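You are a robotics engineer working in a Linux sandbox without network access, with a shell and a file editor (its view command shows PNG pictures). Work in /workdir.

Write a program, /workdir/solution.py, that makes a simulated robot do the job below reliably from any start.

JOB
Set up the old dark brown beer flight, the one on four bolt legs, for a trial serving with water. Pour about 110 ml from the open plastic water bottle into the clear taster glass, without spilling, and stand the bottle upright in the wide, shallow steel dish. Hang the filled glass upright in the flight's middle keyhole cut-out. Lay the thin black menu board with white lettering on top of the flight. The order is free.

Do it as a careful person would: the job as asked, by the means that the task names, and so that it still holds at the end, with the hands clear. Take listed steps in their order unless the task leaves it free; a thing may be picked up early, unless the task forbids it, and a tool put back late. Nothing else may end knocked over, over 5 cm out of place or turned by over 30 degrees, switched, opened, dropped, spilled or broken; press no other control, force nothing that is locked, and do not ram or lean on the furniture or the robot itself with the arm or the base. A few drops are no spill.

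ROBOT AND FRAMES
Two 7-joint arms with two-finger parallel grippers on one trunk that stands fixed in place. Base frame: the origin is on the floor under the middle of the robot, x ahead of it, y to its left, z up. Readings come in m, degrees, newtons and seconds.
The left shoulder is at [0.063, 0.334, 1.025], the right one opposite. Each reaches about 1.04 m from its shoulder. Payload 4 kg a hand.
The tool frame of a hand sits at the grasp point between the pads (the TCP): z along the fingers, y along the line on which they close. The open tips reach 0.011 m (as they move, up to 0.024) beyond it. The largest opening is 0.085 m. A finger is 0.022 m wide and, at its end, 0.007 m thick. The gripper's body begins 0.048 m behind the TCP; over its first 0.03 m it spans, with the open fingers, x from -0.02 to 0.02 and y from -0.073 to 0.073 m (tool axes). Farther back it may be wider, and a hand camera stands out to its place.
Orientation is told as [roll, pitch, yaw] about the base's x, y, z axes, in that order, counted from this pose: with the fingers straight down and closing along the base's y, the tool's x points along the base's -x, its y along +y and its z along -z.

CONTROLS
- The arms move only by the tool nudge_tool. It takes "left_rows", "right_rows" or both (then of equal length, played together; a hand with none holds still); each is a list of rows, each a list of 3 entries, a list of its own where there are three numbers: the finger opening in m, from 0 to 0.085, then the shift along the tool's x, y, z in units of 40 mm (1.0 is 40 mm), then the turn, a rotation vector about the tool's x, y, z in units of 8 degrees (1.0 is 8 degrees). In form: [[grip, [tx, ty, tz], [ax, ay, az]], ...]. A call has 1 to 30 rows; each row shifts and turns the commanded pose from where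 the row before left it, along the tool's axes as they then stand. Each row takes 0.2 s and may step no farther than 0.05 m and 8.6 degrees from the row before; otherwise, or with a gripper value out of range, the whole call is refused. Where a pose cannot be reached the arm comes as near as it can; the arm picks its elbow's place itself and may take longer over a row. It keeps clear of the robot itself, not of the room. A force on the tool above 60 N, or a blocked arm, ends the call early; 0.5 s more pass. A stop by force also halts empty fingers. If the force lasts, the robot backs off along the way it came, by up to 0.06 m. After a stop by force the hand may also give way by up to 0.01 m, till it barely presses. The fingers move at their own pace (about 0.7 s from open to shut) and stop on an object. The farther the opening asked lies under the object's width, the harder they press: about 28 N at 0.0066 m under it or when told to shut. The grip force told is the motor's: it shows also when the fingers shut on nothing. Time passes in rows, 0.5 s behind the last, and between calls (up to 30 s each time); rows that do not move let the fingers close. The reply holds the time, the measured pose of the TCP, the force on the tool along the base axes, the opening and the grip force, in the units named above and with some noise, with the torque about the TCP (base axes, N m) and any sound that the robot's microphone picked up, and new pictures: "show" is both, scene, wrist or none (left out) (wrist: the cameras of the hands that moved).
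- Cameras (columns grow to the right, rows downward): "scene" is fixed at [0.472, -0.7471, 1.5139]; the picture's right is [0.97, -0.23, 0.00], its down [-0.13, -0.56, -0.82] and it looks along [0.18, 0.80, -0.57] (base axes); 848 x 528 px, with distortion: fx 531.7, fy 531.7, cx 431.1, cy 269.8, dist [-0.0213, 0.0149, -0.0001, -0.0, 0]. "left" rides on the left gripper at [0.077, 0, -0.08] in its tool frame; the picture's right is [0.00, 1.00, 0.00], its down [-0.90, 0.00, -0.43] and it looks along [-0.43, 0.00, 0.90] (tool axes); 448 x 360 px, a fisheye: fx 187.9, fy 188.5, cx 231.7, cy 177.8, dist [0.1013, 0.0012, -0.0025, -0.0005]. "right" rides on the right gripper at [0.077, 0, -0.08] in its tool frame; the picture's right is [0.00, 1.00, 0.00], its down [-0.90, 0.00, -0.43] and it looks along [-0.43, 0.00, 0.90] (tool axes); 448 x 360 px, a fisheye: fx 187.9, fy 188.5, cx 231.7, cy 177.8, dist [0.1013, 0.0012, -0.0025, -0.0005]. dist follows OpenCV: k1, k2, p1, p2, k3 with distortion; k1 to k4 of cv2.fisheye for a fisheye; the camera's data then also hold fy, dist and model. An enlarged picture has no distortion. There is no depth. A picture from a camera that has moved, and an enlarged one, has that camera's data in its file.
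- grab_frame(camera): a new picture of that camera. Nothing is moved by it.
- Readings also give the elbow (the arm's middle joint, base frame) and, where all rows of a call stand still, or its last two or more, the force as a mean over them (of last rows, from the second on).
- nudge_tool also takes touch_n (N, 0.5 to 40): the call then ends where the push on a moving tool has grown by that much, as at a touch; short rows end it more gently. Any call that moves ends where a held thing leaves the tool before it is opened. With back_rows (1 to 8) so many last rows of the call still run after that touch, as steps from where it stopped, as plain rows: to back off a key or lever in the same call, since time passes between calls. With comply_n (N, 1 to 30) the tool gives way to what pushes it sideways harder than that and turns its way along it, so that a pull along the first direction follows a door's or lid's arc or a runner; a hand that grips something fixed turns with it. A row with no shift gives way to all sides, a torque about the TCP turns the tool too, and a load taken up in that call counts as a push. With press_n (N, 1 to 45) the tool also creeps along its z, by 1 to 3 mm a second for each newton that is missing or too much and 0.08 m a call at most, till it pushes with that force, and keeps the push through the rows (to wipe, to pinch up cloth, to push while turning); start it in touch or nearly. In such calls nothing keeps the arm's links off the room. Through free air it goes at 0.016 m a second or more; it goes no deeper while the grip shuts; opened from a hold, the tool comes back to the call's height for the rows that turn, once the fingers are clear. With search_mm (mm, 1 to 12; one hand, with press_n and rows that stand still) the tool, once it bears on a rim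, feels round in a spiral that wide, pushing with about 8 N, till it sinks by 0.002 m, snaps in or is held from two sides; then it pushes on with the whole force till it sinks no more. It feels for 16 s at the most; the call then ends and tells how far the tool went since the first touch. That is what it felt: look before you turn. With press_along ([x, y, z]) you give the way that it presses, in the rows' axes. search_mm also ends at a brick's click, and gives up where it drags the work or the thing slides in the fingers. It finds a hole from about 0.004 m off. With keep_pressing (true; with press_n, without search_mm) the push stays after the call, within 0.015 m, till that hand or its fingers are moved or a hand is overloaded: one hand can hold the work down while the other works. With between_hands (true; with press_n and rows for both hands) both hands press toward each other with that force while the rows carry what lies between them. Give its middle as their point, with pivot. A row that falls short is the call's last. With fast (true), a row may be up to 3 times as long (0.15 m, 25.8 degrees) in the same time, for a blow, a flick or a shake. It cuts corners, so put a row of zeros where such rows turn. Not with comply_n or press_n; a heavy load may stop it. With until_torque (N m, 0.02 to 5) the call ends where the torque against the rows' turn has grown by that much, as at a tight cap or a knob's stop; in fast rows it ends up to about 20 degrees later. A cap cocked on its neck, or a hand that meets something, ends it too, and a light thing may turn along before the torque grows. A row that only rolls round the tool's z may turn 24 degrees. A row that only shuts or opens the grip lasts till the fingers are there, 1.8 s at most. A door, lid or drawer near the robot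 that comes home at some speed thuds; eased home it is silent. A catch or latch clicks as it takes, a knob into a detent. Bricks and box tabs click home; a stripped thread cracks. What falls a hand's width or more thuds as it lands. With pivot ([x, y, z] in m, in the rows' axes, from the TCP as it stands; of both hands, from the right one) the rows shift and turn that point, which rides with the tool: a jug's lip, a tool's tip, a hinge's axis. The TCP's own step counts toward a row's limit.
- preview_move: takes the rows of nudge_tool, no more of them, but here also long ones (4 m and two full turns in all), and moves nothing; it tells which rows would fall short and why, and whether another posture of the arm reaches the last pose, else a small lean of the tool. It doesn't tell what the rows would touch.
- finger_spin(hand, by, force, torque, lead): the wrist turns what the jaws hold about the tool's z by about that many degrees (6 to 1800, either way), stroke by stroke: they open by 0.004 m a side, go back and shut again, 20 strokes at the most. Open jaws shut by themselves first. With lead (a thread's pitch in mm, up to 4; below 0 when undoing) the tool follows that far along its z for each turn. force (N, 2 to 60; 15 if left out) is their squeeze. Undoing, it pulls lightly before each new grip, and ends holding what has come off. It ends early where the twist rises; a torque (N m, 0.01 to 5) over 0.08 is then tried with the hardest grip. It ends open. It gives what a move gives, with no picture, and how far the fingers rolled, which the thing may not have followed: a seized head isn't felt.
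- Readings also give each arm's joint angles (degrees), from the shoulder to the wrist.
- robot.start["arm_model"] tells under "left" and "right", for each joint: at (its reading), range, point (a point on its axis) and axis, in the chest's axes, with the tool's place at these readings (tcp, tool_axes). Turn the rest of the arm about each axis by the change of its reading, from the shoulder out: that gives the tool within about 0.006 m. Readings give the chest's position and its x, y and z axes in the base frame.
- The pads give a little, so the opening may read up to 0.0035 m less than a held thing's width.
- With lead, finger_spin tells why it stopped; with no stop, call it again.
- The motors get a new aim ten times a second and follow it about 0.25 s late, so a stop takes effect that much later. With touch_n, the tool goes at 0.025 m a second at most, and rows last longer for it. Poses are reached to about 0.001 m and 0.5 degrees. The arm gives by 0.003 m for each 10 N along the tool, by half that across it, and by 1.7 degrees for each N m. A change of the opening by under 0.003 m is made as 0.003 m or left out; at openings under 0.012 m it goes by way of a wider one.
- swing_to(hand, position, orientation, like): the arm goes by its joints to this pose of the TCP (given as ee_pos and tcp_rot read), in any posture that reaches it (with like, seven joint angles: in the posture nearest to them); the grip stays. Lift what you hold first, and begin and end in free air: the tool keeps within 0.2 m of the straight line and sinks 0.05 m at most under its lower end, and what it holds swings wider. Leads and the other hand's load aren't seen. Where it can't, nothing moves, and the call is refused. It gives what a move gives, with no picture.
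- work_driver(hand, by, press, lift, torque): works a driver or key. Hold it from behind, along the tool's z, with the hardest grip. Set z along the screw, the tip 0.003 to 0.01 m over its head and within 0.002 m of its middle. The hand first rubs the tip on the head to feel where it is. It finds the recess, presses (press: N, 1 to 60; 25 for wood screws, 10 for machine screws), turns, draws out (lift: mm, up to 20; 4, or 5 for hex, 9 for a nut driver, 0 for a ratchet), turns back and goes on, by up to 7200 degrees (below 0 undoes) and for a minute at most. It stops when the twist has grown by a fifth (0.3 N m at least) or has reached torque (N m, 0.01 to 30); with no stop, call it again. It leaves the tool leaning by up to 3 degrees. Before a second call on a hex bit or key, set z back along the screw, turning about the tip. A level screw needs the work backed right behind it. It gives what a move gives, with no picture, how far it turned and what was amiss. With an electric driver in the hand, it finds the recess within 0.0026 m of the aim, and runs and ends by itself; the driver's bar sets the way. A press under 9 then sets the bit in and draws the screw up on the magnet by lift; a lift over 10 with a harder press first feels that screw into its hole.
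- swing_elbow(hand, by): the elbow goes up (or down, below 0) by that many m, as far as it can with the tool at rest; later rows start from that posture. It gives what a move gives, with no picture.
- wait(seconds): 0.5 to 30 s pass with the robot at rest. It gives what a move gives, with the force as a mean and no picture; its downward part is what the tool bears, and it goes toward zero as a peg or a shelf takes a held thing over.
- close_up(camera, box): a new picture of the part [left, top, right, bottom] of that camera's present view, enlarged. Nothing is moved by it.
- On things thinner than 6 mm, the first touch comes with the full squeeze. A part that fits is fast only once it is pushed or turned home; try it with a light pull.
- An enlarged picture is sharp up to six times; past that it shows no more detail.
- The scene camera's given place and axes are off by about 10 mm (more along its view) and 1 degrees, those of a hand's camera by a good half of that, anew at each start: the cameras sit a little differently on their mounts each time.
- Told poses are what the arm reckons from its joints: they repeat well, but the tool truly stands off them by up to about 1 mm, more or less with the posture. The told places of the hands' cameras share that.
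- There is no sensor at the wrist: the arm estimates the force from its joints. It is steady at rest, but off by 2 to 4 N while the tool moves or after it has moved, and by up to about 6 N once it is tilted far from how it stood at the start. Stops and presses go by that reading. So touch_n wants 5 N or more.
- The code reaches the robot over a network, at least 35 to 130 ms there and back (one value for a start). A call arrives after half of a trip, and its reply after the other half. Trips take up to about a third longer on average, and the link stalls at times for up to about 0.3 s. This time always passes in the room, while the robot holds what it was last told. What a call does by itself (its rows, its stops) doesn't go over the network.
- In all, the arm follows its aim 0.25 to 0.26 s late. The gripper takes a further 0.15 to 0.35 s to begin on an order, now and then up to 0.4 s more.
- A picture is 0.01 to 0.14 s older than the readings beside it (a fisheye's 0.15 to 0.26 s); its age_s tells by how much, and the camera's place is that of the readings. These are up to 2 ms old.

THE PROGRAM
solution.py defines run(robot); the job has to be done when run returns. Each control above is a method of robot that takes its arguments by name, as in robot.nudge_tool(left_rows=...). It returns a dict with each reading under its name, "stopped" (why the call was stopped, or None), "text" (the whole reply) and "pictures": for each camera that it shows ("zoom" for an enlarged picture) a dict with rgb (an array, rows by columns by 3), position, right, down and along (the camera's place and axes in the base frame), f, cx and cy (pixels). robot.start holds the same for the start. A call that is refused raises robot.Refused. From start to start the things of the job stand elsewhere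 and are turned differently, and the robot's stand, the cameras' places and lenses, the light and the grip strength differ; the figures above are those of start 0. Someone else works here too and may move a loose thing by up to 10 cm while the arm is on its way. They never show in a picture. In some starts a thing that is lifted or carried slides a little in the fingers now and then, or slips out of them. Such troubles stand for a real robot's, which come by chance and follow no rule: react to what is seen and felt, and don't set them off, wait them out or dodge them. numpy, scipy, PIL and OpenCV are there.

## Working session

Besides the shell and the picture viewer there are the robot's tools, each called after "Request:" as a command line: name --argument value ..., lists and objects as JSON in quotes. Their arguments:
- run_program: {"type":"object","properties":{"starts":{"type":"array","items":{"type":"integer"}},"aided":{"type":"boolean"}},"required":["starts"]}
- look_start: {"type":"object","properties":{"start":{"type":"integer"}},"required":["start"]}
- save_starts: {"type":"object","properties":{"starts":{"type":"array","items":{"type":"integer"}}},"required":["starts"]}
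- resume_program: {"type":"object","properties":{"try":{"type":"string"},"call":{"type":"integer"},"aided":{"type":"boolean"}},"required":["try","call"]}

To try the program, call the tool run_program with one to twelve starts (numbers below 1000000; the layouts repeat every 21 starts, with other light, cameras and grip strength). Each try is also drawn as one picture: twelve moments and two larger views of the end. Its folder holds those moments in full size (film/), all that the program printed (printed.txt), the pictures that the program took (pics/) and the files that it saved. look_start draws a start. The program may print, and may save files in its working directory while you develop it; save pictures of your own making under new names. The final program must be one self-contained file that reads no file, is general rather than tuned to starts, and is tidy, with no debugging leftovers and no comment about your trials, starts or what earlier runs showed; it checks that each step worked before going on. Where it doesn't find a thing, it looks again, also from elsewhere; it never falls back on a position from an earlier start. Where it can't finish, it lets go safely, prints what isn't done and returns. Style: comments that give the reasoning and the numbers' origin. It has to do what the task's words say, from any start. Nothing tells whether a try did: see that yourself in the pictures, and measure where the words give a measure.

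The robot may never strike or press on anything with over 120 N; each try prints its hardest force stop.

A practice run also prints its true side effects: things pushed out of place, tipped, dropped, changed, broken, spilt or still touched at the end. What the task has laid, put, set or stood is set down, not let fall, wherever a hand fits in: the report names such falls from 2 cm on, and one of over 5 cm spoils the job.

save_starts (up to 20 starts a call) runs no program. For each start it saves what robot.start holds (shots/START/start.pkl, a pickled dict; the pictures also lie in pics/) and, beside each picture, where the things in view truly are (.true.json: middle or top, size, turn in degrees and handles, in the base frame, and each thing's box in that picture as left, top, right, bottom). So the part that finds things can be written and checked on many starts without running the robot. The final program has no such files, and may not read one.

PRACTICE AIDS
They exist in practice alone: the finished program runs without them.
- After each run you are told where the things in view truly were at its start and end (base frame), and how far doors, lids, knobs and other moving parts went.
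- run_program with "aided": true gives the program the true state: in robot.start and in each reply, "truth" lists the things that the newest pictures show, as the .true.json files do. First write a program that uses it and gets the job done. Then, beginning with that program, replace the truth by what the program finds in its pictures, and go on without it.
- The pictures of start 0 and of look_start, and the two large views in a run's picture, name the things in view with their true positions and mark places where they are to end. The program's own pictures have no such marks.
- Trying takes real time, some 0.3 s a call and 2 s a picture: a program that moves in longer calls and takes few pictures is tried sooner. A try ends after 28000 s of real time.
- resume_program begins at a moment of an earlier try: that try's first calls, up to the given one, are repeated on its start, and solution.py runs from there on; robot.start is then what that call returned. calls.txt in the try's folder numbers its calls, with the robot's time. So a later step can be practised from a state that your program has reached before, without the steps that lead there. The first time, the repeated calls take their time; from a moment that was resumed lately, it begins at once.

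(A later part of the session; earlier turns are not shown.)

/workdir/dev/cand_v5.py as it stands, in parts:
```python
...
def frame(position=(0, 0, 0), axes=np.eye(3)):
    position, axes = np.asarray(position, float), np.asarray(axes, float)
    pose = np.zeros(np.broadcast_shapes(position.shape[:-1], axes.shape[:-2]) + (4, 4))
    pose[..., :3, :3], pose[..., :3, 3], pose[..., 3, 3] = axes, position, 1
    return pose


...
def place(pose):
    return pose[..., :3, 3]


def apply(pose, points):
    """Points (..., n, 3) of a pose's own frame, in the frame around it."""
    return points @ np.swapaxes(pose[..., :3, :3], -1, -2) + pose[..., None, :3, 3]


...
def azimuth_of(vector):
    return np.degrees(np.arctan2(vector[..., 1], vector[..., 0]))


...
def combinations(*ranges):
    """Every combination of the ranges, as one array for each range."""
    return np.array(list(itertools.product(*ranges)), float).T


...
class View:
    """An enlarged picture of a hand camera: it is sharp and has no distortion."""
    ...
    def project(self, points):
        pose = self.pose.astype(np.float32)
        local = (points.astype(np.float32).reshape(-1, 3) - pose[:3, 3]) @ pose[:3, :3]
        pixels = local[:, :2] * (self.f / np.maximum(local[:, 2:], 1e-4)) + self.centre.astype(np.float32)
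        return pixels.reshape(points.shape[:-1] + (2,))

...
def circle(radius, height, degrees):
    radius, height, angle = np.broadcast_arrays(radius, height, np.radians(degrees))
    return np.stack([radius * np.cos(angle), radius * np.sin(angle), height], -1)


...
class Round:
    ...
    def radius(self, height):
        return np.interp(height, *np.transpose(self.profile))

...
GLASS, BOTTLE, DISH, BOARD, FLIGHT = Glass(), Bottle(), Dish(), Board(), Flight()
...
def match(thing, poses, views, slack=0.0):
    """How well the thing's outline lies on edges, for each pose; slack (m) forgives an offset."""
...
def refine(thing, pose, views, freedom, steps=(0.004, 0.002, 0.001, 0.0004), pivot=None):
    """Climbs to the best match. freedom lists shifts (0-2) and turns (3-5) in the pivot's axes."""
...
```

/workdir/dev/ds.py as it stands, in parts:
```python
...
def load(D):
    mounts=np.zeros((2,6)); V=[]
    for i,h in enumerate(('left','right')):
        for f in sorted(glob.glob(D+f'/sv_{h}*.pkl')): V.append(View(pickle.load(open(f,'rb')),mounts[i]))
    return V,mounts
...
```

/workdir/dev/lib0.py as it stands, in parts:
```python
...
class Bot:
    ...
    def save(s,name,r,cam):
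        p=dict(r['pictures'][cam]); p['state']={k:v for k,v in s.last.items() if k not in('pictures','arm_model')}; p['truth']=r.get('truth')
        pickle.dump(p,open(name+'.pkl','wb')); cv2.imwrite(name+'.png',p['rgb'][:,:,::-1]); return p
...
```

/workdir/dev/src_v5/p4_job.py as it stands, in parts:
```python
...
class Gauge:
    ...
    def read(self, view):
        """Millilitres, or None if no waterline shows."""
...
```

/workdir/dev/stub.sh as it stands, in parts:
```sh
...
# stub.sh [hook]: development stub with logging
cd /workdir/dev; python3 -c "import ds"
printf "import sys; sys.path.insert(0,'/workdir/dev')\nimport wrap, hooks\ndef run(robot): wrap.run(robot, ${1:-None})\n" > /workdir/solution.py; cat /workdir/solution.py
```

Request:
run_program --starts '[132,133,134,135,136,137,138,139,140,141]' --aided false

```text
start 132: the program ran to its end; ended at 380 s after 268 calls; force stops 0; side effects: none; picture: runs/042_start132/film.png
truly, at the start (base frame, m): water bottle middle [0.753, -0.111, 0.966], turned -113.0 degrees; taster glass middle [0.649, 0.038, 0.913], turned -99.0 degrees; steel parts dish middle [0.494, -0.06, 0.881], turned -45.0 degrees; old beer flight second keyhole top [0.752, 0.15, 0.906], turned -90.0 degrees; menu board middle [0.55, 0.23, 0.881], turned -90.0 degrees; old beer flight middle [0.783, 0.15, 0.959], turned -90.0 degrees; cherry offcut middle [0.55, 0.23, 0.87], turned -90.0 degrees; work light button middle [0.66, 0.468, 1.153], slid to -0.0 (shut 0.0, open 0.002); lid middle [0.5, -0.38, 0.866], turned -90.0 degrees; grimy carriage bolt middle [0.727, 0.284, 0.917], turned -90.0 degrees
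truly, at the end (base frame, m): water bottle middle [0.498, -0.061, 0.98], turned 10.0 degrees; taster glass middle [0.751, 0.15, 0.96], turned -101.0 degrees; steel parts dish middle [0.494, -0.06, 0.881], turned -45.0 degrees; old beer flight second keyhole top [0.751, 0.15, 0.906], turned -90.0 degrees; menu board middle [0.82, 0.155, 0.97], turned -90.0 degrees; old beer flight middle [0.783, 0.15, 0.959], turned -90.0 degrees; work light button middle [0.66, 0.468, 1.153], slid to -0.0 (shut 0.0, open 0.002); small-headed carriage bolt middle [0.725, 0.017, 0.917], turned -90.0 degrees; cherry offcut middle [0.55, 0.23, 0.87], turned -90.0 degrees; lid middle [0.5, -0.38, 0.866], turned -90.0 degrees; oak flight board middle [0.78, -0.35, 0.975], turned -90.0 degrees; grimy carriage bolt middle [0.727, 0.285, 0.917], turned -90.0 degrees
truly, parts that move: work light button slides from 0 (shut) to 2 (open) mm: -0 at the start, -0 to -0 on the way, -0 at the end; first toolbox latch turns from 0 (shut) to 80 (open) degrees: -0 at the start, -0 to -0 on the way, -0 at the end; second toolbox latch turns from 0 (shut) to 80 (open) degrees: -0 at the start, -0 to -0 on the way, -0 at the end; toolbox handle turns from 0 (shut) to 90 (open) degrees: -0 at the start, -0 to -0 on the way, -0 at the end; top tool drawer slides from 0 (shut) to 360 (open) mm: 0 at the start, 0 to 0 on the way, 0 at the end; middle tool drawer slides from 0 (shut) to 360 (open) mm: 0 at the start, 0 to 0 on the way, 0 at the end; toolbox lid turns from 0 (shut) to 100 (open) degrees: -0 at the start, -0 to -0 on the way, -0 at the end
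Trouble while trying to hang the glass: the glass is no longer where it was.
Trouble while trying to stand the bottle in the dish: the bottle has slid by 0.011 m in the fingers.
Done, with 110 ml in the glass.

start 133: the program ran to its end; ended at 377 s after 260 calls; force stops 0; side effects: none; picture: runs/042_start133/film.png
truly, at the start (base frame, m): water bottle middle [0.868, -0.137, 0.966], turned 47.0 degrees; taster glass middle [0.648, -0.118, 0.913], turned 96.0 degrees; steel parts dish middle [0.619, -0.29, 0.881], turned -161.0 degrees; old beer flight second keyhole top [0.802, 0.1, 0.906], turned -90.0 degrees; menu board middle [0.6, 0.18, 0.881], turned -90.0 degrees; old beer flight middle [0.833, 0.1, 0.959], turned -90.0 degrees; cherry offcut middle [0.6, 0.18, 0.87], turned -90.0 degrees
truly, at the end (base frame, m): water bottle middle [0.623, -0.283, 0.98], turned 100.0 degrees; taster glass middle [0.803, 0.101, 0.963], turned 116.0 degrees; steel parts dish middle [0.619, -0.29, 0.881], turned -161.0 degrees; old beer flight second keyhole top [0.803, 0.101, 0.906], turned -90.0 degrees; menu board middle [0.874, 0.104, 0.97], turned -90.0 degrees; old beer flight middle [0.834, 0.101, 0.959], turned -90.0 degrees; small-headed carriage bolt middle [0.776, -0.032, 0.917], turned -90.0 degrees; cherry offcut middle [0.6, 0.18, 0.87], turned -90.0 degrees; lid middle [0.55, -0.43, 0.866], turned -90.0 degrees; grimy carriage bolt middle [0.892, -0.024, 0.917], turned -90.0 degrees; grimy carriage bolt middle [0.779, 0.236, 0.917], turned -90.0 degrees
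truly, parts that move: work light button slides from 0 (shut) to 2 (open) mm: -0 at the start, -0 to -0 on the way, -0 at the end; first toolbox latch turns from 0 (shut) to 80 (open) degrees: -0 at the start, -0 to -0 on the way, -0 at the end; second toolbox latch turns from 0 (shut) to 80 (open) degrees: -0 at the start, -0 to -0 on the way, -0 at the end; top tool drawer slides from 0 (shut) to 360 (open) mm: 0 at the start, 0 to 0 on the way, 0 at the end; middle tool drawer slides from 0 (shut) to 360 (open) mm: 0 at the start, 0 to 0 on the way, 0 at the end; toolbox handle turns from 0 (shut) to 90 (open) degrees: -0 at the start, -0 to -0 on the way, -0 at the end; toolbox lid turns from 0 (shut) to 100 (open) degrees: -0 at the start, -0 to -0 on the way, -0 at the end; top supply drawer slides from 0 (shut) to 360 (open) mm: 0 at the start, 0 to 0 on the way, 0 at the end
Trouble while trying to hang the glass: the glass has slid by 0.010 m in the fingers.
Trouble while trying to stand the bottle in the dish: the bottle is no longer where it was.
Done, with 115 ml in the glass.

start 134: the program ran to its end; ended at 335 s after 245 calls; force stops 0; side effects: none; picture: runs/042_start134/film.png
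truly, at the start (base frame, m): water bottle middle [0.802, -0.058, 0.966], turned 58.0 degrees; taster glass middle [0.523, 0.046, 0.913], turned 142.0 degrees; steel parts dish middle [0.611, -0.124, 0.881], turned 20.0 degrees; old beer flight second keyhole top [0.802, 0.15, 0.906], turned -90.0 degrees; menu board middle [0.6, 0.23, 0.881], turned -90.0 degrees; old beer flight middle [0.833, 0.15, 0.959], turned -90.0 degrees; cherry offcut middle [0.6, 0.23, 0.87], turned -90.0 degrees; work light button middle [0.71, 0.468, 1.153], slid to -0.0 (shut 0.0, open 0.002); lid middle [0.55, -0.38, 0.866], turned -90.0 degrees
truly, at the end (base frame, m): water bottle middle [0.613, -0.128, 0.98], turned 70.0 degrees; taster glass middle [0.802, 0.15, 0.962], turned 162.0 degrees; steel parts dish middle [0.611, -0.124, 0.881], turned 20.0 degrees; old beer flight second keyhole top [0.802, 0.15, 0.906], turned -90.0 degrees; menu board middle [0.87, 0.151, 0.97], turned -90.0 degrees; old beer flight middle [0.833, 0.15, 0.959], turned -90.0 degrees; lid middle [0.55, -0.38, 0.866], turned -90.0 degrees; oak flight board middle [0.83, -0.35, 0.975], turned -90.0 degrees; small-headed carriage bolt middle [0.776, 0.017, 0.917], turned -90.0 degrees; cherry offcut middle [0.6, 0.23, 0.87], turned -90.0 degrees; assembly cradle middle [0.83, -0.35, 0.912], turned -90.0 degrees
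truly, parts that move: work light button slides from 0 (shut) to 2 (open) mm: -0 at the start, -0 to -0 on the way, -0 at the end; first toolbox latch turns from 0 (shut) to 80 (open) degrees: -0 at the start, -0 to -0 on the way, -0 at the end; second toolbox latch turns from 0 (shut) to 80 (open) degrees: -0 at the start, -0 to -0 on the way, -0 at the end; top tool drawer slides from 0 (shut) to 360 (open) mm: 0 at the start, 0 to 0 on the way, 0 at the end; middle tool drawer slides from 0 (shut) to 360 (open) mm: 0 at the start, 0 to 0 on the way, 0 at the end; toolbox handle turns from 0 (shut) to 90 (open) degrees: -0 at the start, -0 to -0 on the way, -0 at the end; toolbox lid turns from 0 (shut) to 100 (open) degrees: -0 at the start, -0 to -0 on the way, -0 at the end
Done, with 120 ml in the glass.

start 135: the program ran to its end; ended at 333 s after 234 calls; force stops 0; side effects: none; picture: runs/042_start135/film.png
truly, at the start (base frame, m): water bottle middle [0.717, -0.075, 0.966], turned -31.0 degrees; taster glass middle [0.43, 0.139, 0.913], turned -97.0 degrees; steel parts dish middle [0.493, -0.188, 0.881], turned 48.0 degrees; old beer flight second keyhole top [0.752, 0.15, 0.906], turned -90.0 degrees; menu board middle [0.55, 0.23, 0.881], turned -90.0 degrees; old beer flight middle [0.783, 0.15, 0.959], turned -90.0 degrees; cherry offcut middle [0.55, 0.23, 0.87], turned -90.0 degrees; lid middle [0.5, -0.38, 0.866], turned -90.0 degrees
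truly, at the end (base frame, m): water bottle middle [0.488, -0.182, 0.98], turned -70.0 degrees; taster glass middle [0.752, 0.15, 0.962], turned -57.0 degrees; steel parts dish middle [0.493, -0.188, 0.881], turned 48.0 degrees; old beer flight second keyhole top [0.751, 0.15, 0.906], turned -90.0 degrees; menu board middle [0.82, 0.149, 0.97], turned -89.0 degrees; old beer flight middle [0.783, 0.15, 0.959], turned -90.0 degrees; lid middle [0.5, -0.38, 0.866], turned -90.0 degrees; cherry offcut middle [0.55, 0.23, 0.87], turned -90.0 degrees; small-headed carriage bolt middle [0.725, 0.017, 0.917], turned -90.0 degrees; grimy carriage bolt middle [0.727, 0.285, 0.917], turned -90.0 degrees
truly, parts that move: first toolbox latch turns from 0 (shut) to 80 (open) degrees: -0 at the start, -0 to -0 on the way, -0 at the end; second toolbox latch turns from 0 (shut) to 80 (open) degrees: -0 at the start, -0 to -0 on the way, -0 at the end; toolbox handle turns from 0 (shut) to 90 (open) degrees: -0 at the start, -0 to -0 on the way, -0 at the end; top tool drawer slides from 0 (shut) to 360 (open) mm: 0 at the start, 0 to 0 on the way, 0 at the end; middle tool drawer slides from 0 (shut) to 360 (open) mm: 0 at the start, 0 to 0 on the way, 0 at the end; toolbox lid turns from 0 (shut) to 100 (open) degrees: -0 at the start, -0 to -0 on the way, -0 at the end; top supply drawer slides from 0 (shut) to 360 (open) mm: 0 at the start, 0 to 0 on the way, 0 at the end
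Done, with 110 ml in the glass.

start 136: the program ran to its end; ended at 336 s after 228 calls; force stops 0; side effects: none; picture: runs/042_start136/film.png
truly, at the start (base frame, m): water bottle middle [0.74, -0.054, 0.966], turned 108.0 degrees; taster glass middle [0.636, 0.016, 0.913], turned 158.0 degrees; steel parts dish middle [0.538, -0.247, 0.881], turned -41.0 degrees; old beer flight second keyhole top [0.802, 0.15, 0.906], turned -90.0 degrees; menu board middle [0.6, 0.23, 0.881], turned -90.0 degrees; old beer flight middle [0.833, 0.15, 0.959], turned -90.0 degrees; cherry offcut middle [0.6, 0.23, 0.87], turned -90.0 degrees
truly, at the end (base frame, m): water bottle middle [0.54, -0.248, 0.98], turned 148.0 degrees; taster glass middle [0.801, 0.149, 0.96], turned 179.0 degrees; steel parts dish middle [0.538, -0.247, 0.881], turned -41.0 degrees; old beer flight second keyhole top [0.801, 0.149, 0.906], turned -90.0 degrees; menu board middle [0.869, 0.146, 0.97], turned -90.0 degrees; old beer flight middle [0.832, 0.149, 0.959], turned -90.0 degrees; lid middle [0.55, -0.38, 0.866], turned -90.0 degrees; work light button middle [0.71, 0.468, 1.153], slid to -0.0 (shut 0.0, open 0.002); oak flight board middle [0.83, -0.35, 0.975], turned -90.0 degrees; cherry offcut middle [0.6, 0.23, 0.87], turned -90.0 degrees; assembly cradle middle [0.83, -0.35, 0.912], turned -90.0 degrees
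truly, parts that move: work light button slides from 0 (shut) to 2 (open) mm: -0 at the start, -0 to -0 on the way, -0 at the end; first toolbox latch turns from 0 (shut) to 80 (open) degrees: -0 at the start, -0 to -0 on the way, -0 at the end; second toolbox latch turns from 0 (shut) to 80 (open) degrees: -0 at the start, -0 to -0 on the way, -0 at the end; top tool drawer slides from 0 (shut) to 360 (open) mm: 0 at the start, 0 to 0 on the way, 0 at the end; middle tool drawer slides from 0 (shut) to 360 (open) mm: 0 at the start, 0 to 0 on the way, 0 at the end; toolbox handle turns from 0 (shut) to 90 (open) degrees: -0 at the start, -0 to -0 on the way, -0 at the end; toolbox lid turns from 0 (shut) to 100 (open) degrees: -0 at the start, -0 to -0 on the way, -0 at the end; top supply drawer slides from 0 (shut) to 360 (open) mm: 0 at the start, 0 to 0 on the way, 0 at the end
Done, with 114 ml in the glass.

start 137: the program ran to its end; ended at 362 s after 241 calls; force stops 0; side effects: none; picture: runs/042_start137/film.png
truly, at the start (base frame, m): water bottle middle [0.721, -0.059, 0.966], turned -42.0 degrees; taster glass middle [0.53, 0.064, 0.913], turned 153.0 degrees; steel parts dish middle [0.506, -0.134, 0.881], turned 176.0 degrees; old beer flight second keyhole top [0.752, 0.15, 0.906], turned -90.0 degrees; menu board middle [0.55, 0.23, 0.881], turned -90.0 degrees; old beer flight middle [0.783, 0.15, 0.959], turned -90.0 degrees; cherry offcut middle [0.55, 0.23, 0.87], turned -90.0 degrees; work light button middle [0.66, 0.468, 1.153], slid to -0.0 (shut 0.0, open 0.002)
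truly, at the end (base frame, m): water bottle middle [0.506, -0.134, 0.98], turned 20.0 degrees; taster glass middle [0.752, 0.149, 0.963], turned 170.0 degrees; steel parts dish middle [0.506, -0.134, 0.881], turned 176.0 degrees; old beer flight second keyhole top [0.752, 0.149, 0.906], turned -90.0 degrees; menu board middle [0.818, 0.149, 0.97], turned -90.0 degrees; old beer flight middle [0.783, 0.149, 0.959], turned -90.0 degrees; lid middle [0.5, -0.38, 0.866], turned -90.0 degrees; oak flight board middle [0.78, -0.35, 0.975], turned -90.0 degrees; cherry offcut middle [0.55, 0.23, 0.87], turned -90.0 degrees; small-headed carriage bolt middle [0.725, 0.016, 0.917], turned -90.0 degrees; assembly cradle middle [0.78, -0.35, 0.912], turned -90.0 degrees; grimy carriage bolt middle [0.727, 0.284, 0.917], turned -90.0 degrees
truly, parts that move: work light button slides from 0 (shut) to 2 (open) mm: -0 at the start, -0 to -0 on the way, -0 at the end; first toolbox latch turns from 0 (shut) to 80 (open) degrees: -0 at the start, -0 to -0 on the way, -0 at the end; second toolbox latch turns from 0 (shut) to 80 (open) degrees: -0 at the start, -0 to -0 on the way, -0 at the end; top tool drawer slides from 0 (shut) to 360 (open) mm: 0 at the start, 0 to 0 on the way, 0 at the end; middle tool drawer slides from 0 (shut) to 360 (open) mm: 0 at the start, 0 to 0 on the way, 0 at the end; toolbox handle turns from 0 (shut) to 90 (open) degrees: -0 at the start, -0 to -0 on the way, -0 at the end; toolbox lid turns from 0 (shut) to 100 (open) degrees: -0 at the start, -0 to -0 on the way, -0 at the end; top supply drawer slides from 0 (shut) to 360 (open) mm: 0 at the start, 0 to 0 on the way, 0 at the end
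Trouble while trying to stand the bottle in the dish: the bottle has slid by 0.009 m in the fingers.
Done, with 114 ml in the glass.

start 138: the program ran to its end; ended at 324 s after 221 calls; force stops 0; side effects: none; picture: runs/042_start138/film.png
truly, at the start (base frame, m): water bottle middle [0.764, -0.081, 0.966], turned 134.0 degrees; taster glass middle [0.633, 0.115, 0.913], turned 13.0 degrees; steel parts dish middle [0.526, -0.187, 0.881], turned -24.0 degrees; old beer flight second keyhole top [0.752, 0.15, 0.906], turned -90.0 degrees; menu board middle [0.55, 0.23, 0.881], turned -90.0 degrees; old beer flight middle [0.783, 0.15, 0.959], turned -90.0 degrees; cherry offcut middle [0.55, 0.23, 0.87], turned -90.0 degrees; work light button middle [0.66, 0.468, 1.153], slid to -0.0 (shut 0.0, open 0.002); grimy carriage bolt middle [0.727, 0.285, 0.917], turned -90.0 degrees; lid middle [0.5, -0.38, 0.866], turned -90.0 degrees
truly, at the end (base frame, m): water bottle middle [0.524, -0.189, 0.98], turned 100.0 degrees; taster glass middle [0.752, 0.151, 0.963], turned 13.0 degrees; steel parts dish middle [0.526, -0.187, 0.881], turned -24.0 degrees; old beer flight second keyhole top [0.752, 0.151, 0.906], turned -90.0 degrees; menu board middle [0.82, 0.154, 0.97], turned -90.0 degrees; old beer flight middle [0.783, 0.151, 0.959], turned -90.0 degrees; work light button middle [0.66, 0.468, 1.153], slid to -0.0 (shut 0.0, open 0.002); lid middle [0.5, -0.38, 0.866], turned -90.0 degrees; cherry offcut middle [0.55, 0.23, 0.87], turned -90.0 degrees; small-headed carriage bolt middle [0.725, 0.018, 0.917], turned -90.0 degrees; grimy carriage bolt middle [0.727, 0.286, 0.917], turned -90.0 degrees; oak flight board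 middle [0.78, -0.35, 0.975], turned -90.0 degrees
truly, parts that move: work light button slides from 0 (shut) to 2 (open) mm: -0 at the start, -0 to -0 on the way, -0 at the end; first toolbox latch turns from 0 (shut) to 80 (open) degrees: -0 at the start, -0 to -0 on the way, -0 at the end; second toolbox latch turns from 0 (shut) to 80 (open) degrees: -0 at the start, -0 to -0 on the way, -0 at the end; top tool drawer slides from 0 (shut) to 360 (open) mm: 0 at the start, 0 to 0 on the way, 0 at the end; middle tool drawer slides from 0 (shut) to 360 (open) mm: 0 at the start, 0 to 0 on the way, 0 at the end; toolbox lid turns from 0 (shut) to 100 (open) degrees: -0 at the start, -0 to -0 on the way, -0 at the end; toolbox handle turns from 0 (shut) to 90 (open) degrees: -0 at the start, -0 to -0 on the way, -0 at the end
Done, with 110 ml in the glass.

start 139: the program ran to its end; ended at 334 s after 230 calls; force stops 0; side effects: none; picture: runs/042_start139/film.png
truly, at the start (base frame, m): water bottle middle [0.769, -0.117, 0.966], turned 104.0 degrees; taster glass middle [0.49, 0.013, 0.913], turned 24.0 degrees; steel parts dish middle [0.534, -0.153, 0.881], turned -100.0 degrees; old beer flight second keyhole top [0.752, 0.15, 0.906], turned -90.0 degrees; menu board middle [0.55, 0.23, 0.881], turned -90.0 degrees; old beer flight middle [0.783, 0.15, 0.959], turned -90.0 degrees; cherry offcut middle [0.55, 0.23, 0.87], turned -90.0 degrees; lid middle [0.5, -0.38, 0.866], turned -90.0 degrees
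truly, at the end (base frame, m): water bottle middle [0.534, -0.152, 0.98], turned 126.0 degrees; taster glass middle [0.752, 0.15, 0.963], turned 64.0 degrees; steel parts dish middle [0.534, -0.153, 0.881], turned -100.0 degrees; old beer flight second keyhole top [0.752, 0.15, 0.906], turned -90.0 degrees; menu board middle [0.821, 0.15, 0.97], turned -90.0 degrees; old beer flight middle [0.783, 0.15, 0.959], turned -90.0 degrees; cherry offcut middle [0.55, 0.23, 0.87], turned -90.0 degrees; lid middle [0.5, -0.38, 0.866], turned -90.0 degrees; small-headed carriage bolt middle [0.725, 0.017, 0.917], turned -90.0 degrees; grimy carriage bolt middle [0.727, 0.284, 0.917], turned -90.0 degrees; oak flight board middle [0.78, -0.35, 0.975], turned -90.0 degrees
truly, parts that move: first toolbox latch turns from 0 (shut) to 80 (open) degrees: -0 at the start, -0 to -0 on the way, -0 at the end; second toolbox latch turns from 0 (shut) to 80 (open) degrees: -0 at the start, -0 to -0 on the way, -0 at the end; toolbox handle turns from 0 (shut) to 90 (open) degrees: -0 at the start, -0 to -0 on the way, -0 at the end; top tool drawer slides from 0 (shut) to 360 (open) mm: 0 at the start, 0 to 0 on the way, 0 at the end; middle tool drawer slides from 0 (shut) to 360 (open) mm: 0 at the start, 0 to 0 on the way, 0 at the end; toolbox lid turns from 0 (shut) to 100 (open) degrees: -0 at the start, -0 to -0 on the way, -0 at the end
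Done, with 111 ml in the glass.

start 140: the program ran to its end; ended at 378 s after 253 calls; force stops 0; side effects: none; picture: runs/042_start140/film.png
truly, at the start (base frame, m): water bottle middle [0.764, -0.024, 0.966], turned 177.0 degrees; taster glass middle [0.504, 0.041, 0.913], turned 138.0 degrees; steel parts dish middle [0.537, -0.151, 0.881], turned -120.0 degrees; old beer flight second keyhole top [0.752, 0.2, 0.906], turned -90.0 degrees; menu board middle [0.55, 0.28, 0.881], turned -90.0 degrees; old beer flight middle [0.783, 0.2, 0.959], turned -90.0 degrees; cherry offcut middle [0.55, 0.28, 0.87], turned -90.0 degrees; lid middle [0.5, -0.33, 0.866], turned -90.0 degrees; grimy carriage bolt middle [0.727, 0.334, 0.917], turned -90.0 degrees; small-headed carriage bolt middle [0.725, 0.067, 0.917], turned -90.0 degrees
truly, at the end (base frame, m): water bottle middle [0.538, -0.151, 0.98], turned -146.0 degrees; taster glass middle [0.753, 0.2, 0.962], turned 173.0 degrees; steel parts dish middle [0.537, -0.151, 0.881], turned -120.0 degrees; old beer flight second keyhole top [0.753, 0.2, 0.906], turned -90.0 degrees; menu board middle [0.821, 0.2, 0.97], turned -90.0 degrees; old beer flight middle [0.784, 0.2, 0.959], turned -90.0 degrees; lid middle [0.5, -0.33, 0.866], turned -90.0 degrees; oak flight board middle [0.78, -0.3, 0.975], turned -90.0 degrees; cherry offcut middle [0.55, 0.28, 0.87], turned -90.0 degrees; assembly cradle middle [0.78, -0.3, 0.912], turned -90.0 degrees; grimy carriage bolt middle [0.729, 0.335, 0.917], turned -90.0 degrees; small-headed carriage bolt middle [0.727, 0.067, 0.917], turned -90.0 degrees
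truly, parts that move: second toolbox latch turns from 0 (shut) to 80 (open) degrees: -0 at the start, -0 to -0 on the way, -0 at the end; first toolbox latch turns from 0 (shut) to 80 (open) degrees: -0 at the start, -0 to -0 on the way, -0 at the end; top tool drawer slides from 0 (shut) to 360 (open) mm: 0 at the start, 0 to 0 on the way, 0 at the end; middle tool drawer slides from 0 (shut) to 360 (open) mm: 0 at the start, 0 to 0 on the way, 0 at the end; toolbox lid turns from 0 (shut) to 100 (open) degrees: -0 at the start, -0 to -0 on the way, -0 at the end; toolbox handle turns from 0 (shut) to 90 (open) degrees: -0 at the start, -0 to -0 on the way, -0 at the end; top supply drawer slides from 0 (shut) to 360 (open) mm: 0 at the start, 0 to 0 on the way, 0 at the end
Trouble while trying to pour the water: the bottle has slid by 0.008 m in the fingers.
Done, with 112 ml in the glass.

start 141: the program ran to its end; ended at 343 s after 239 calls; force stops 0; side effects: none; picture: runs/042_start141/film.png
truly, at the start (base frame, m): water bottle middle [0.682, -0.069, 0.966], turned 143.0 degrees; taster glass middle [0.634, 0.091, 0.913], turned 77.0 degrees; steel parts dish middle [0.453, -0.035, 0.881], turned 80.0 degrees; old beer flight second keyhole top [0.752, 0.2, 0.906], turned -90.0 degrees; menu board middle [0.55, 0.28, 0.881], turned -90.0 degrees; old beer flight middle [0.783, 0.2, 0.959], turned -90.0 degrees; cherry offcut middle [0.55, 0.28, 0.87], turned -90.0 degrees; lid middle [0.5, -0.33, 0.866], turned -90.0 degrees
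truly, at the end (base frame, m): water bottle middle [0.453, -0.033, 0.98], turned 146.0 degrees; taster glass middle [0.751, 0.199, 0.963], turned 86.0 degrees; steel parts dish middle [0.453, -0.035, 0.881], turned 80.0 degrees; old beer flight second keyhole top [0.751, 0.199, 0.906], turned -90.0 degrees; menu board middle [0.819, 0.199, 0.97], turned -90.0 degrees; old beer flight middle [0.782, 0.199, 0.959], turned -90.0 degrees; cherry offcut middle [0.55, 0.28, 0.87], turned -90.0 degrees; grimy carriage bolt middle [0.727, 0.334, 0.917], turned -90.0 degrees; small-headed carriage bolt middle [0.725, 0.066, 0.917], turned -90.0 degrees
truly, parts that move: second toolbox latch turns from 0 (shut) to 80 (open) degrees: -0 at the start, -0 to -0 on the way, -0 at the end; first toolbox latch turns from 0 (shut) to 80 (open) degrees: -0 at the start, -0 to -0 on the way, -0 at the end; top tool drawer slides from 0 (shut) to 360 (open) mm: 0 at the start, 0 to 0 on the way, 0 at the end; middle tool drawer slides from 0 (shut) to 360 (open) mm: 0 at the start, 0 to 0 on the way, 0 at the end; toolbox lid turns from 0 (shut) to 100 (open) degrees: -0 at the start, -0 to -0 on the way, -0 at the end; toolbox handle turns from 0 (shut) to 90 (open) degrees: -0 at the start, -0 to -0 on the way, -0 at the end
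Done, with 112 ml in the glass.
```

```bash
cd /workdir; ls runs/042_start133 runs/042_start133/film; ls runs/042_start133/pics | tail -24; tail -32 runs/042_start133/calls.txt | cut -c1-200; python3 -c "
from PIL import Image
print(Image.open('runs/042_start133/film.png').size)"
```

```text
runs/042_start133:
calls.txt
film
film.png
pics
printed.txt
solution.py

runs/042_start133/film:
00_0s.png
01_31s.png
02_81s.png
03_98s.png
04_119s.png
05_145s.png
06_162s.png
07_192s.png
08_228s.png
09_272s.png
10_322s.png
11_377s.png
260_zoom.json
260_zoom.png
262_zoom.json
262_zoom.png
263_zoom.json
263_zoom.png
267_zoom.json
267_zoom.png
268_zoom.json
268_zoom.png
274_zoom.json
274_zoom.png
282_zoom.json
282_zoom.png
283_zoom.json
283_zoom.png
286_zoom.json
286_zoom.png
287_zoom.json
287_zoom.png
290_zoom.json
290_zoom.png
291_zoom.json
291_zoom.png
229 335.2 s nudge_tool
230 336.3 s wait
231 336.4 s close_up
232 337.5 s wait
233 337.6 s close_up
234 337.6 s close_up
235 340.6 s nudge_tool
236 341.6 s wait
237 341.7 s close_up
238 341.8 s close_up
239 342.7 s nudge_tool
240 345.8 s nudge_tool
241 347.6 s nudge_tool
242 349.7 s nudge_tool
243 350.8 s wait
244 350.8 s close_up
245 353.1 s nudge_tool
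246 355.5 s swing_to
247 357.7 s swing_to
248 359.8 s swing_to
249 363.7 s swing_to
250 364.8 s wait
251 364.9 s close_up
252 364.9 s close_up
253 368.8 s swing_to
254 369.9 s wait
255 369.9 s close_up
256 370.0 s close_up
257 375.3 s swing_to
258 376.4 s wait
259 376.4 s close_up
260 376.5 s close_up
(1280, 1000)
```

View /workdir/runs/042_start133/film.png

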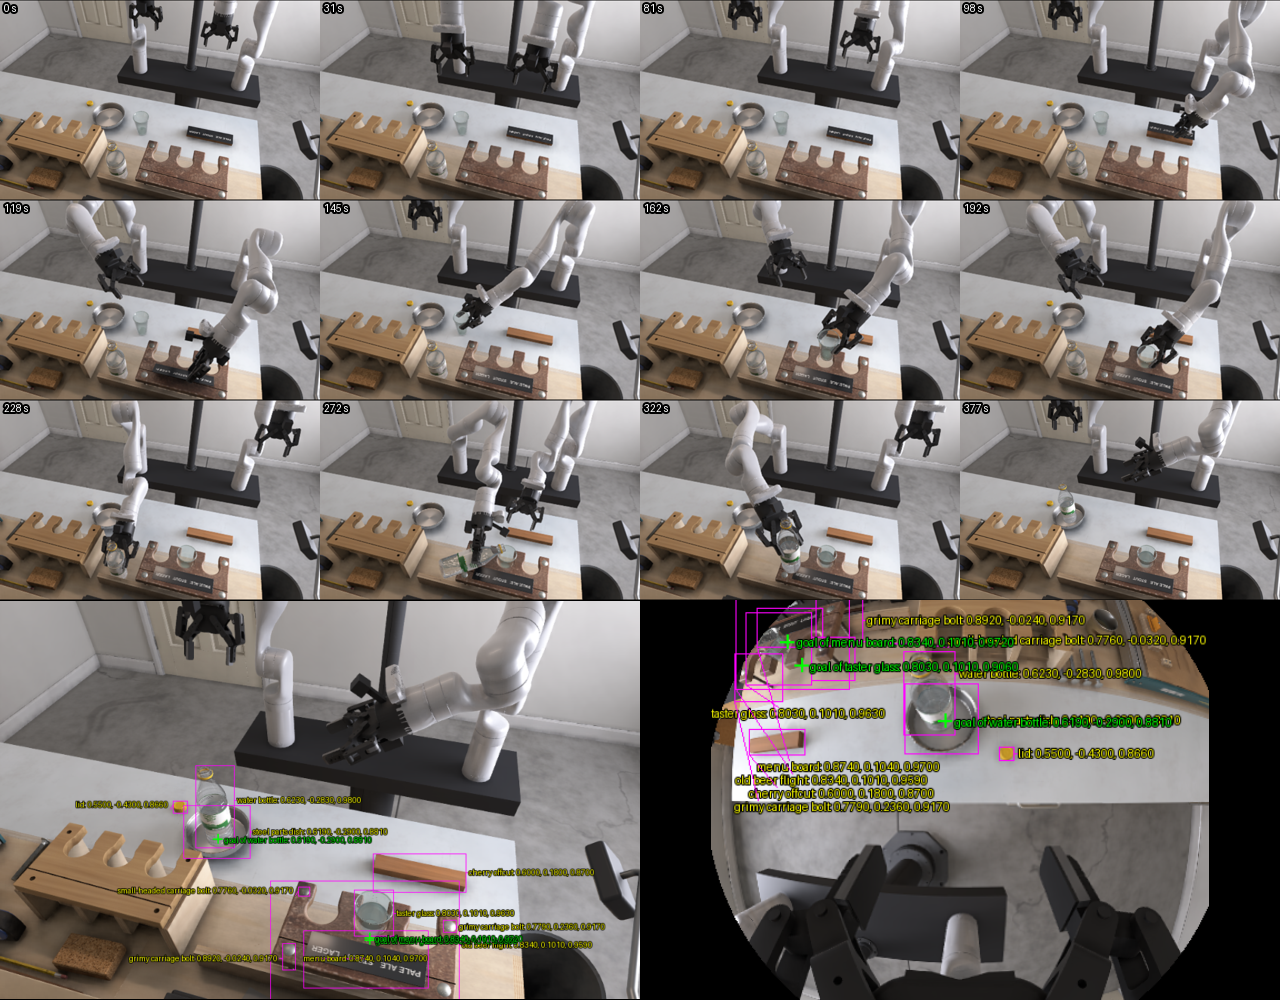

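```bash
cd /workdir; cat > /tmp/lv.py <<'EOF'
import json,glob,sys,numpy as np,collections
from PIL import Image,ImageDraw
runs=sys.argv[1:]
W=Image.new('RGB',(380*5,460*((len(runs)+4)//5)))
for i,r in enumerate(runs):
    js=sorted(glob.glob(r+'/pics/*_zoom.json')); d=[json.load(open(j)) for j in js]
    key=[(tuple(np.round(x['position'],2)),round(x['f']/5)) for x in d]
    k=collections.Counter(key).most_common(1)[0][0]
    last=max(n for n,q in enumerate(key) if q==k)
    im=Image.open(js[last][:-4]+'png'); im.thumbnail((380,460)) if max(im.size)>460 else None
    s=min(380/im.width,460/im.height); im=im.resize((int(im.width*s),int(im.height*s)))
    ImageDraw.Draw(im).text((5,5),r[-3:]+' '+open(r+'/printed.txt').read().strip().splitlines()[-1],fill=(255,0,0))
    W.paste(im,(380*(i%5),460*(i//5))); print(r,js[last])
W.save('/tmp/m.png')
EOF
python3 /tmp/lv.py runs/042_start1*; cat runs/042_start134/pics/$(ls runs/042_start134/pics | tail -2 | head -1)
```

```text
runs/042_start132 runs/042_start132/pics/260_zoom.json
runs/042_start133 runs/042_start133/pics/248_zoom.json
runs/042_start134 runs/042_start134/pics/247_zoom.json
runs/042_start135 runs/042_start135/pics/235_zoom.json
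runs/042_start136 runs/042_start136/pics/228_zoom.json
runs/042_start137 runs/042_start137/pics/232_zoom.json
runs/042_start138 runs/042_start138/pics/221_zoom.json
runs/042_start139 runs/042_start139/pics/231_zoom.json
runs/042_start140 runs/042_start140/pics/255_zoom.json
runs/042_start141 runs/042_start141/pics/240_zoom.json
{"position": [0.5281, -0.2125, 1.1232], "right": [0.7073, -0.7069, -0.005], "down": [-0.5106, -0.5058, -0.6953], "along": [0.4889, 0.4943, -0.7187], "f": 242.0, "cx": 266.8, "cy": 245.1, "age_s": 0.202}
```

View /tmp/m.png

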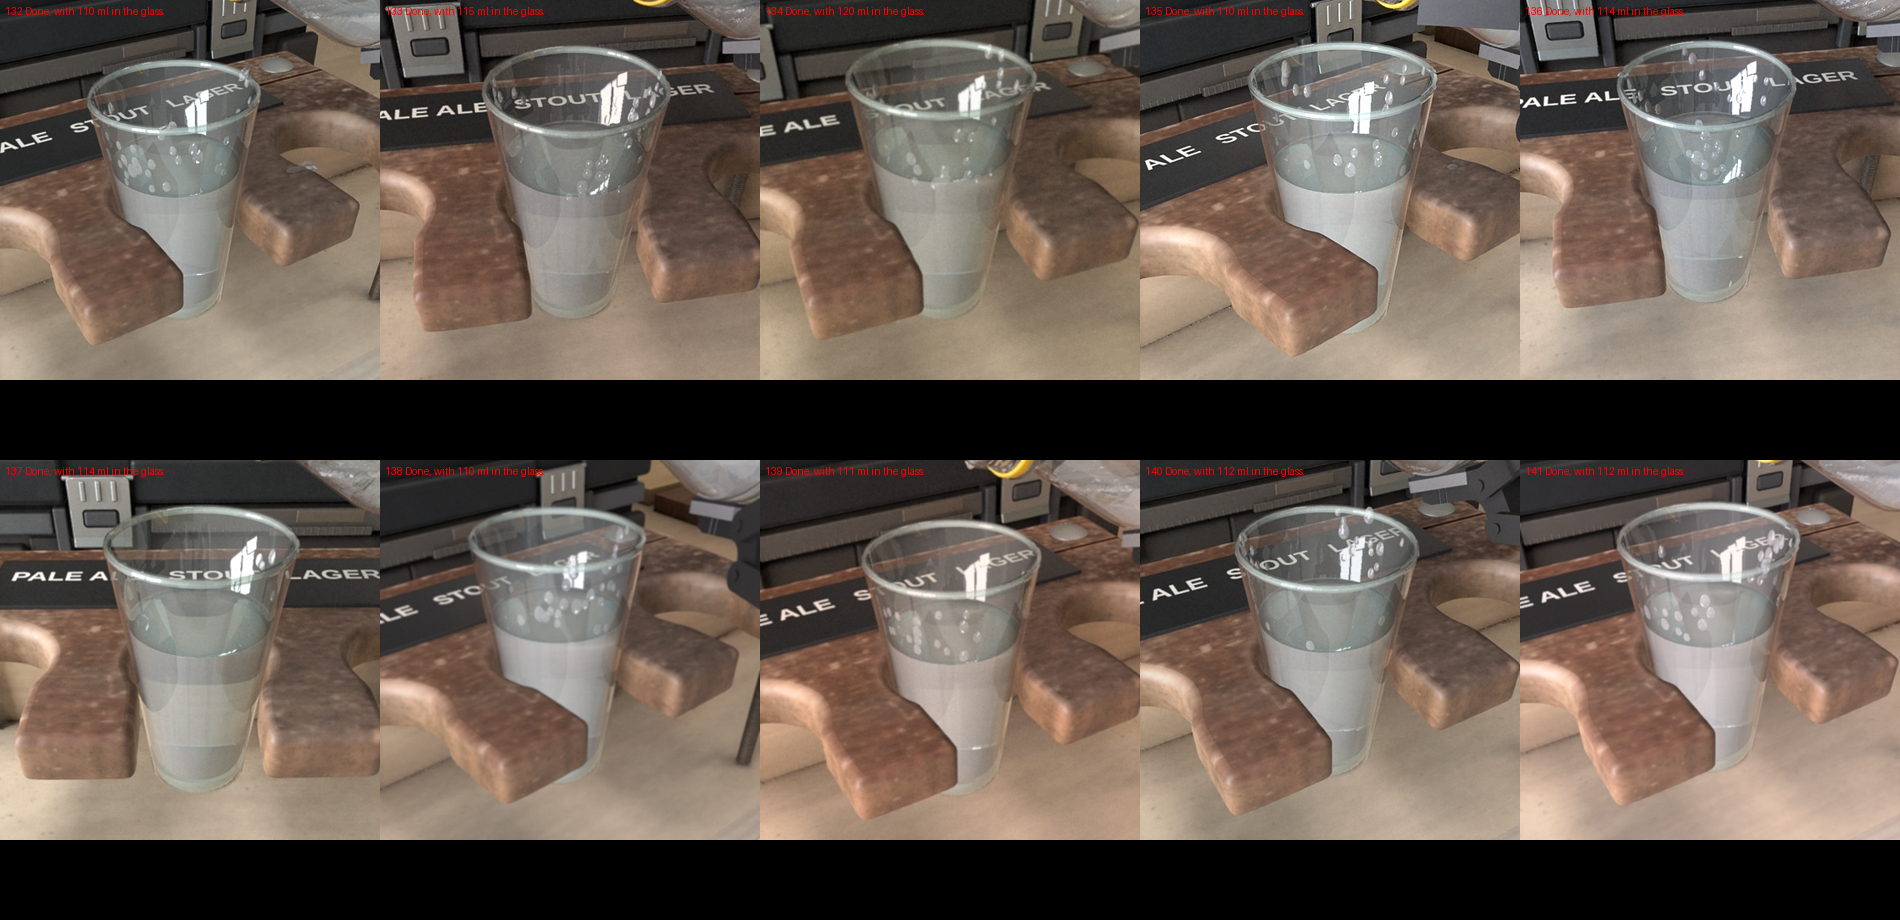

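```bash
cd /workdir; cat > /tmp/bl.py <<'EOF'
import json,glob,sys,numpy as np,cv2
sys.path.insert(0,'/workdir/dev')
import cand_v5 as S
from cand_v5 import *
from PIL import Image
cases={134:((.802,-.058),(.613,-.128)),135:((.717,-.075),(.488,-.182)),138:((.764,-.081),(.524,-.189)),139:((.769,-.117),(.534,-.152))}
tiles=[]
for n,(a,b) in cases.items():
    js=sorted(glob.glob('runs/042_start%d/pics/*_zoom.json'%n))
    for which,(xy,z) in enumerate(((a,.86),(b,.874))):
        best=None
        for j in (js[:len(js)-30] if which==0 else js[-1:]):
            d=json.load(open(j)); p=np.array(d['position']); v=np.array([*xy,z+.1])-p; r=np.linalg.norm(v)
            if which==0 and not(.17<r<.3 and v@d['along']/r>.95 and p[2]<1.16): continue
            if best is None: best=(j,d)
        j,d=best; d['rgb']=np.array(Image.open(j[:-4]+'png').convert('RGB')); view=View(d,np.zeros(6))
        poses=frame(combinations(*[np.arange(-.012,.0121,.002)]*3).T+[*xy,z])
        pose=poses[match(BOTTLE,poses,[view],slack=.001).argmax()]; pose,s=refine(BOTTLE,pose,[view],[0,1,2])
        k=1.7; im=cv2.resize(view.rgb,None,fx=k,fy=k,interpolation=cv2.INTER_CUBIC)
        f=azimuth_of(place(view.pose)-place(pose))
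        for h in np.arange(.04,.181,.01):
            for da in(0,):
                px=view.project(apply(pose,circle(BOTTLE.radius(h),h,f+np.arange(-6,7,3))))*k+.35
                cv2.polylines(im,[px.astype(np.int32)],False,(255,0,0),1); cv2.putText(im,'%d'%round(h*1000),tuple(int(v) for v in px[-1]+[3,3]),0,.33,(255,0,0),1)
        c=(view.project(apply(pose,np.array([[0,0,.12]])))[0]*k).astype(int)
        im=cv2.copyMakeBorder(im,400,400,400,400,0)[c[1]+400-260:c[1]+400+260,c[0]+400-230:c[0]+400+230].copy()
        cv2.putText(im,'%d %s %.2f'%(n,('before','after')[which],s),(5,15),0,.5,(255,255,0),1); tiles.append(im)
Image.fromarray(np.vstack([np.hstack(tiles[0::2]),np.hstack(tiles[1::2])])).save('/tmp/m.png')
EOF
python3 /tmp/bl.py
```

```text
(no output)
```

View /tmp/m.png

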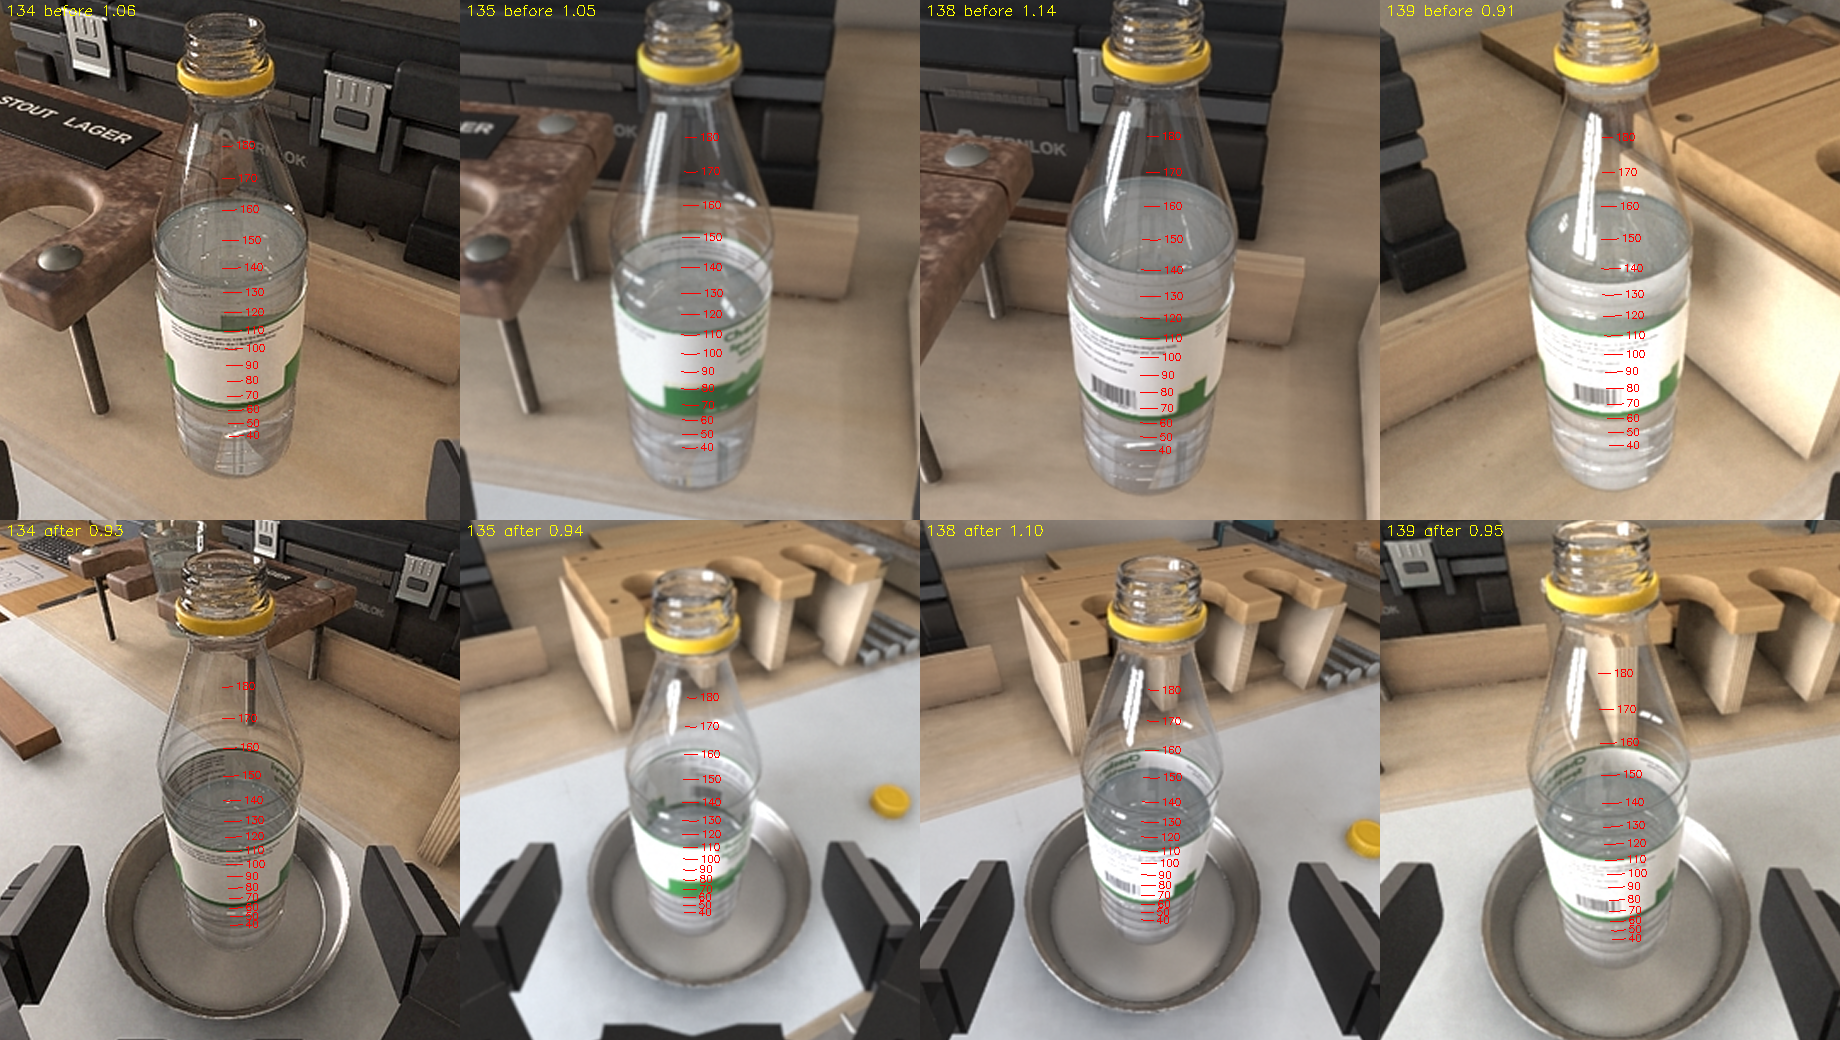

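```bash
cd /workdir; python3 - <<'EOF'
s=open('/tmp/bl.py').read()
s=s.replace("k=1.7;","k=4;").replace("np.arange(.04,.181,.01)","np.arange(.06,.151,.005)").replace("circle(BOTTLE.radius(h),h,f+np.arange(-6,7,3))","circle(BOTTLE.radius(h)-.0008,h,f+180+np.arange(6,-7,-3))")
s=s.replace("cv2.polylines(im,[px.astype(np.int32)],False,(255,0,0),1);","px=px[np.argsort(px[:,0])]; cv2.polylines(im,[px.astype(np.int32)],False,(255,0,0),1);").replace("0,.33,","0,.4,").replace("[[0,0,.12]]","[[0,0,.14]]").replace("-260","-200").replace("+260","+200")
open('/tmp/bl2.py','w').write(s)
EOF
python3 /tmp/bl2.py
```

```text
(no output)
```

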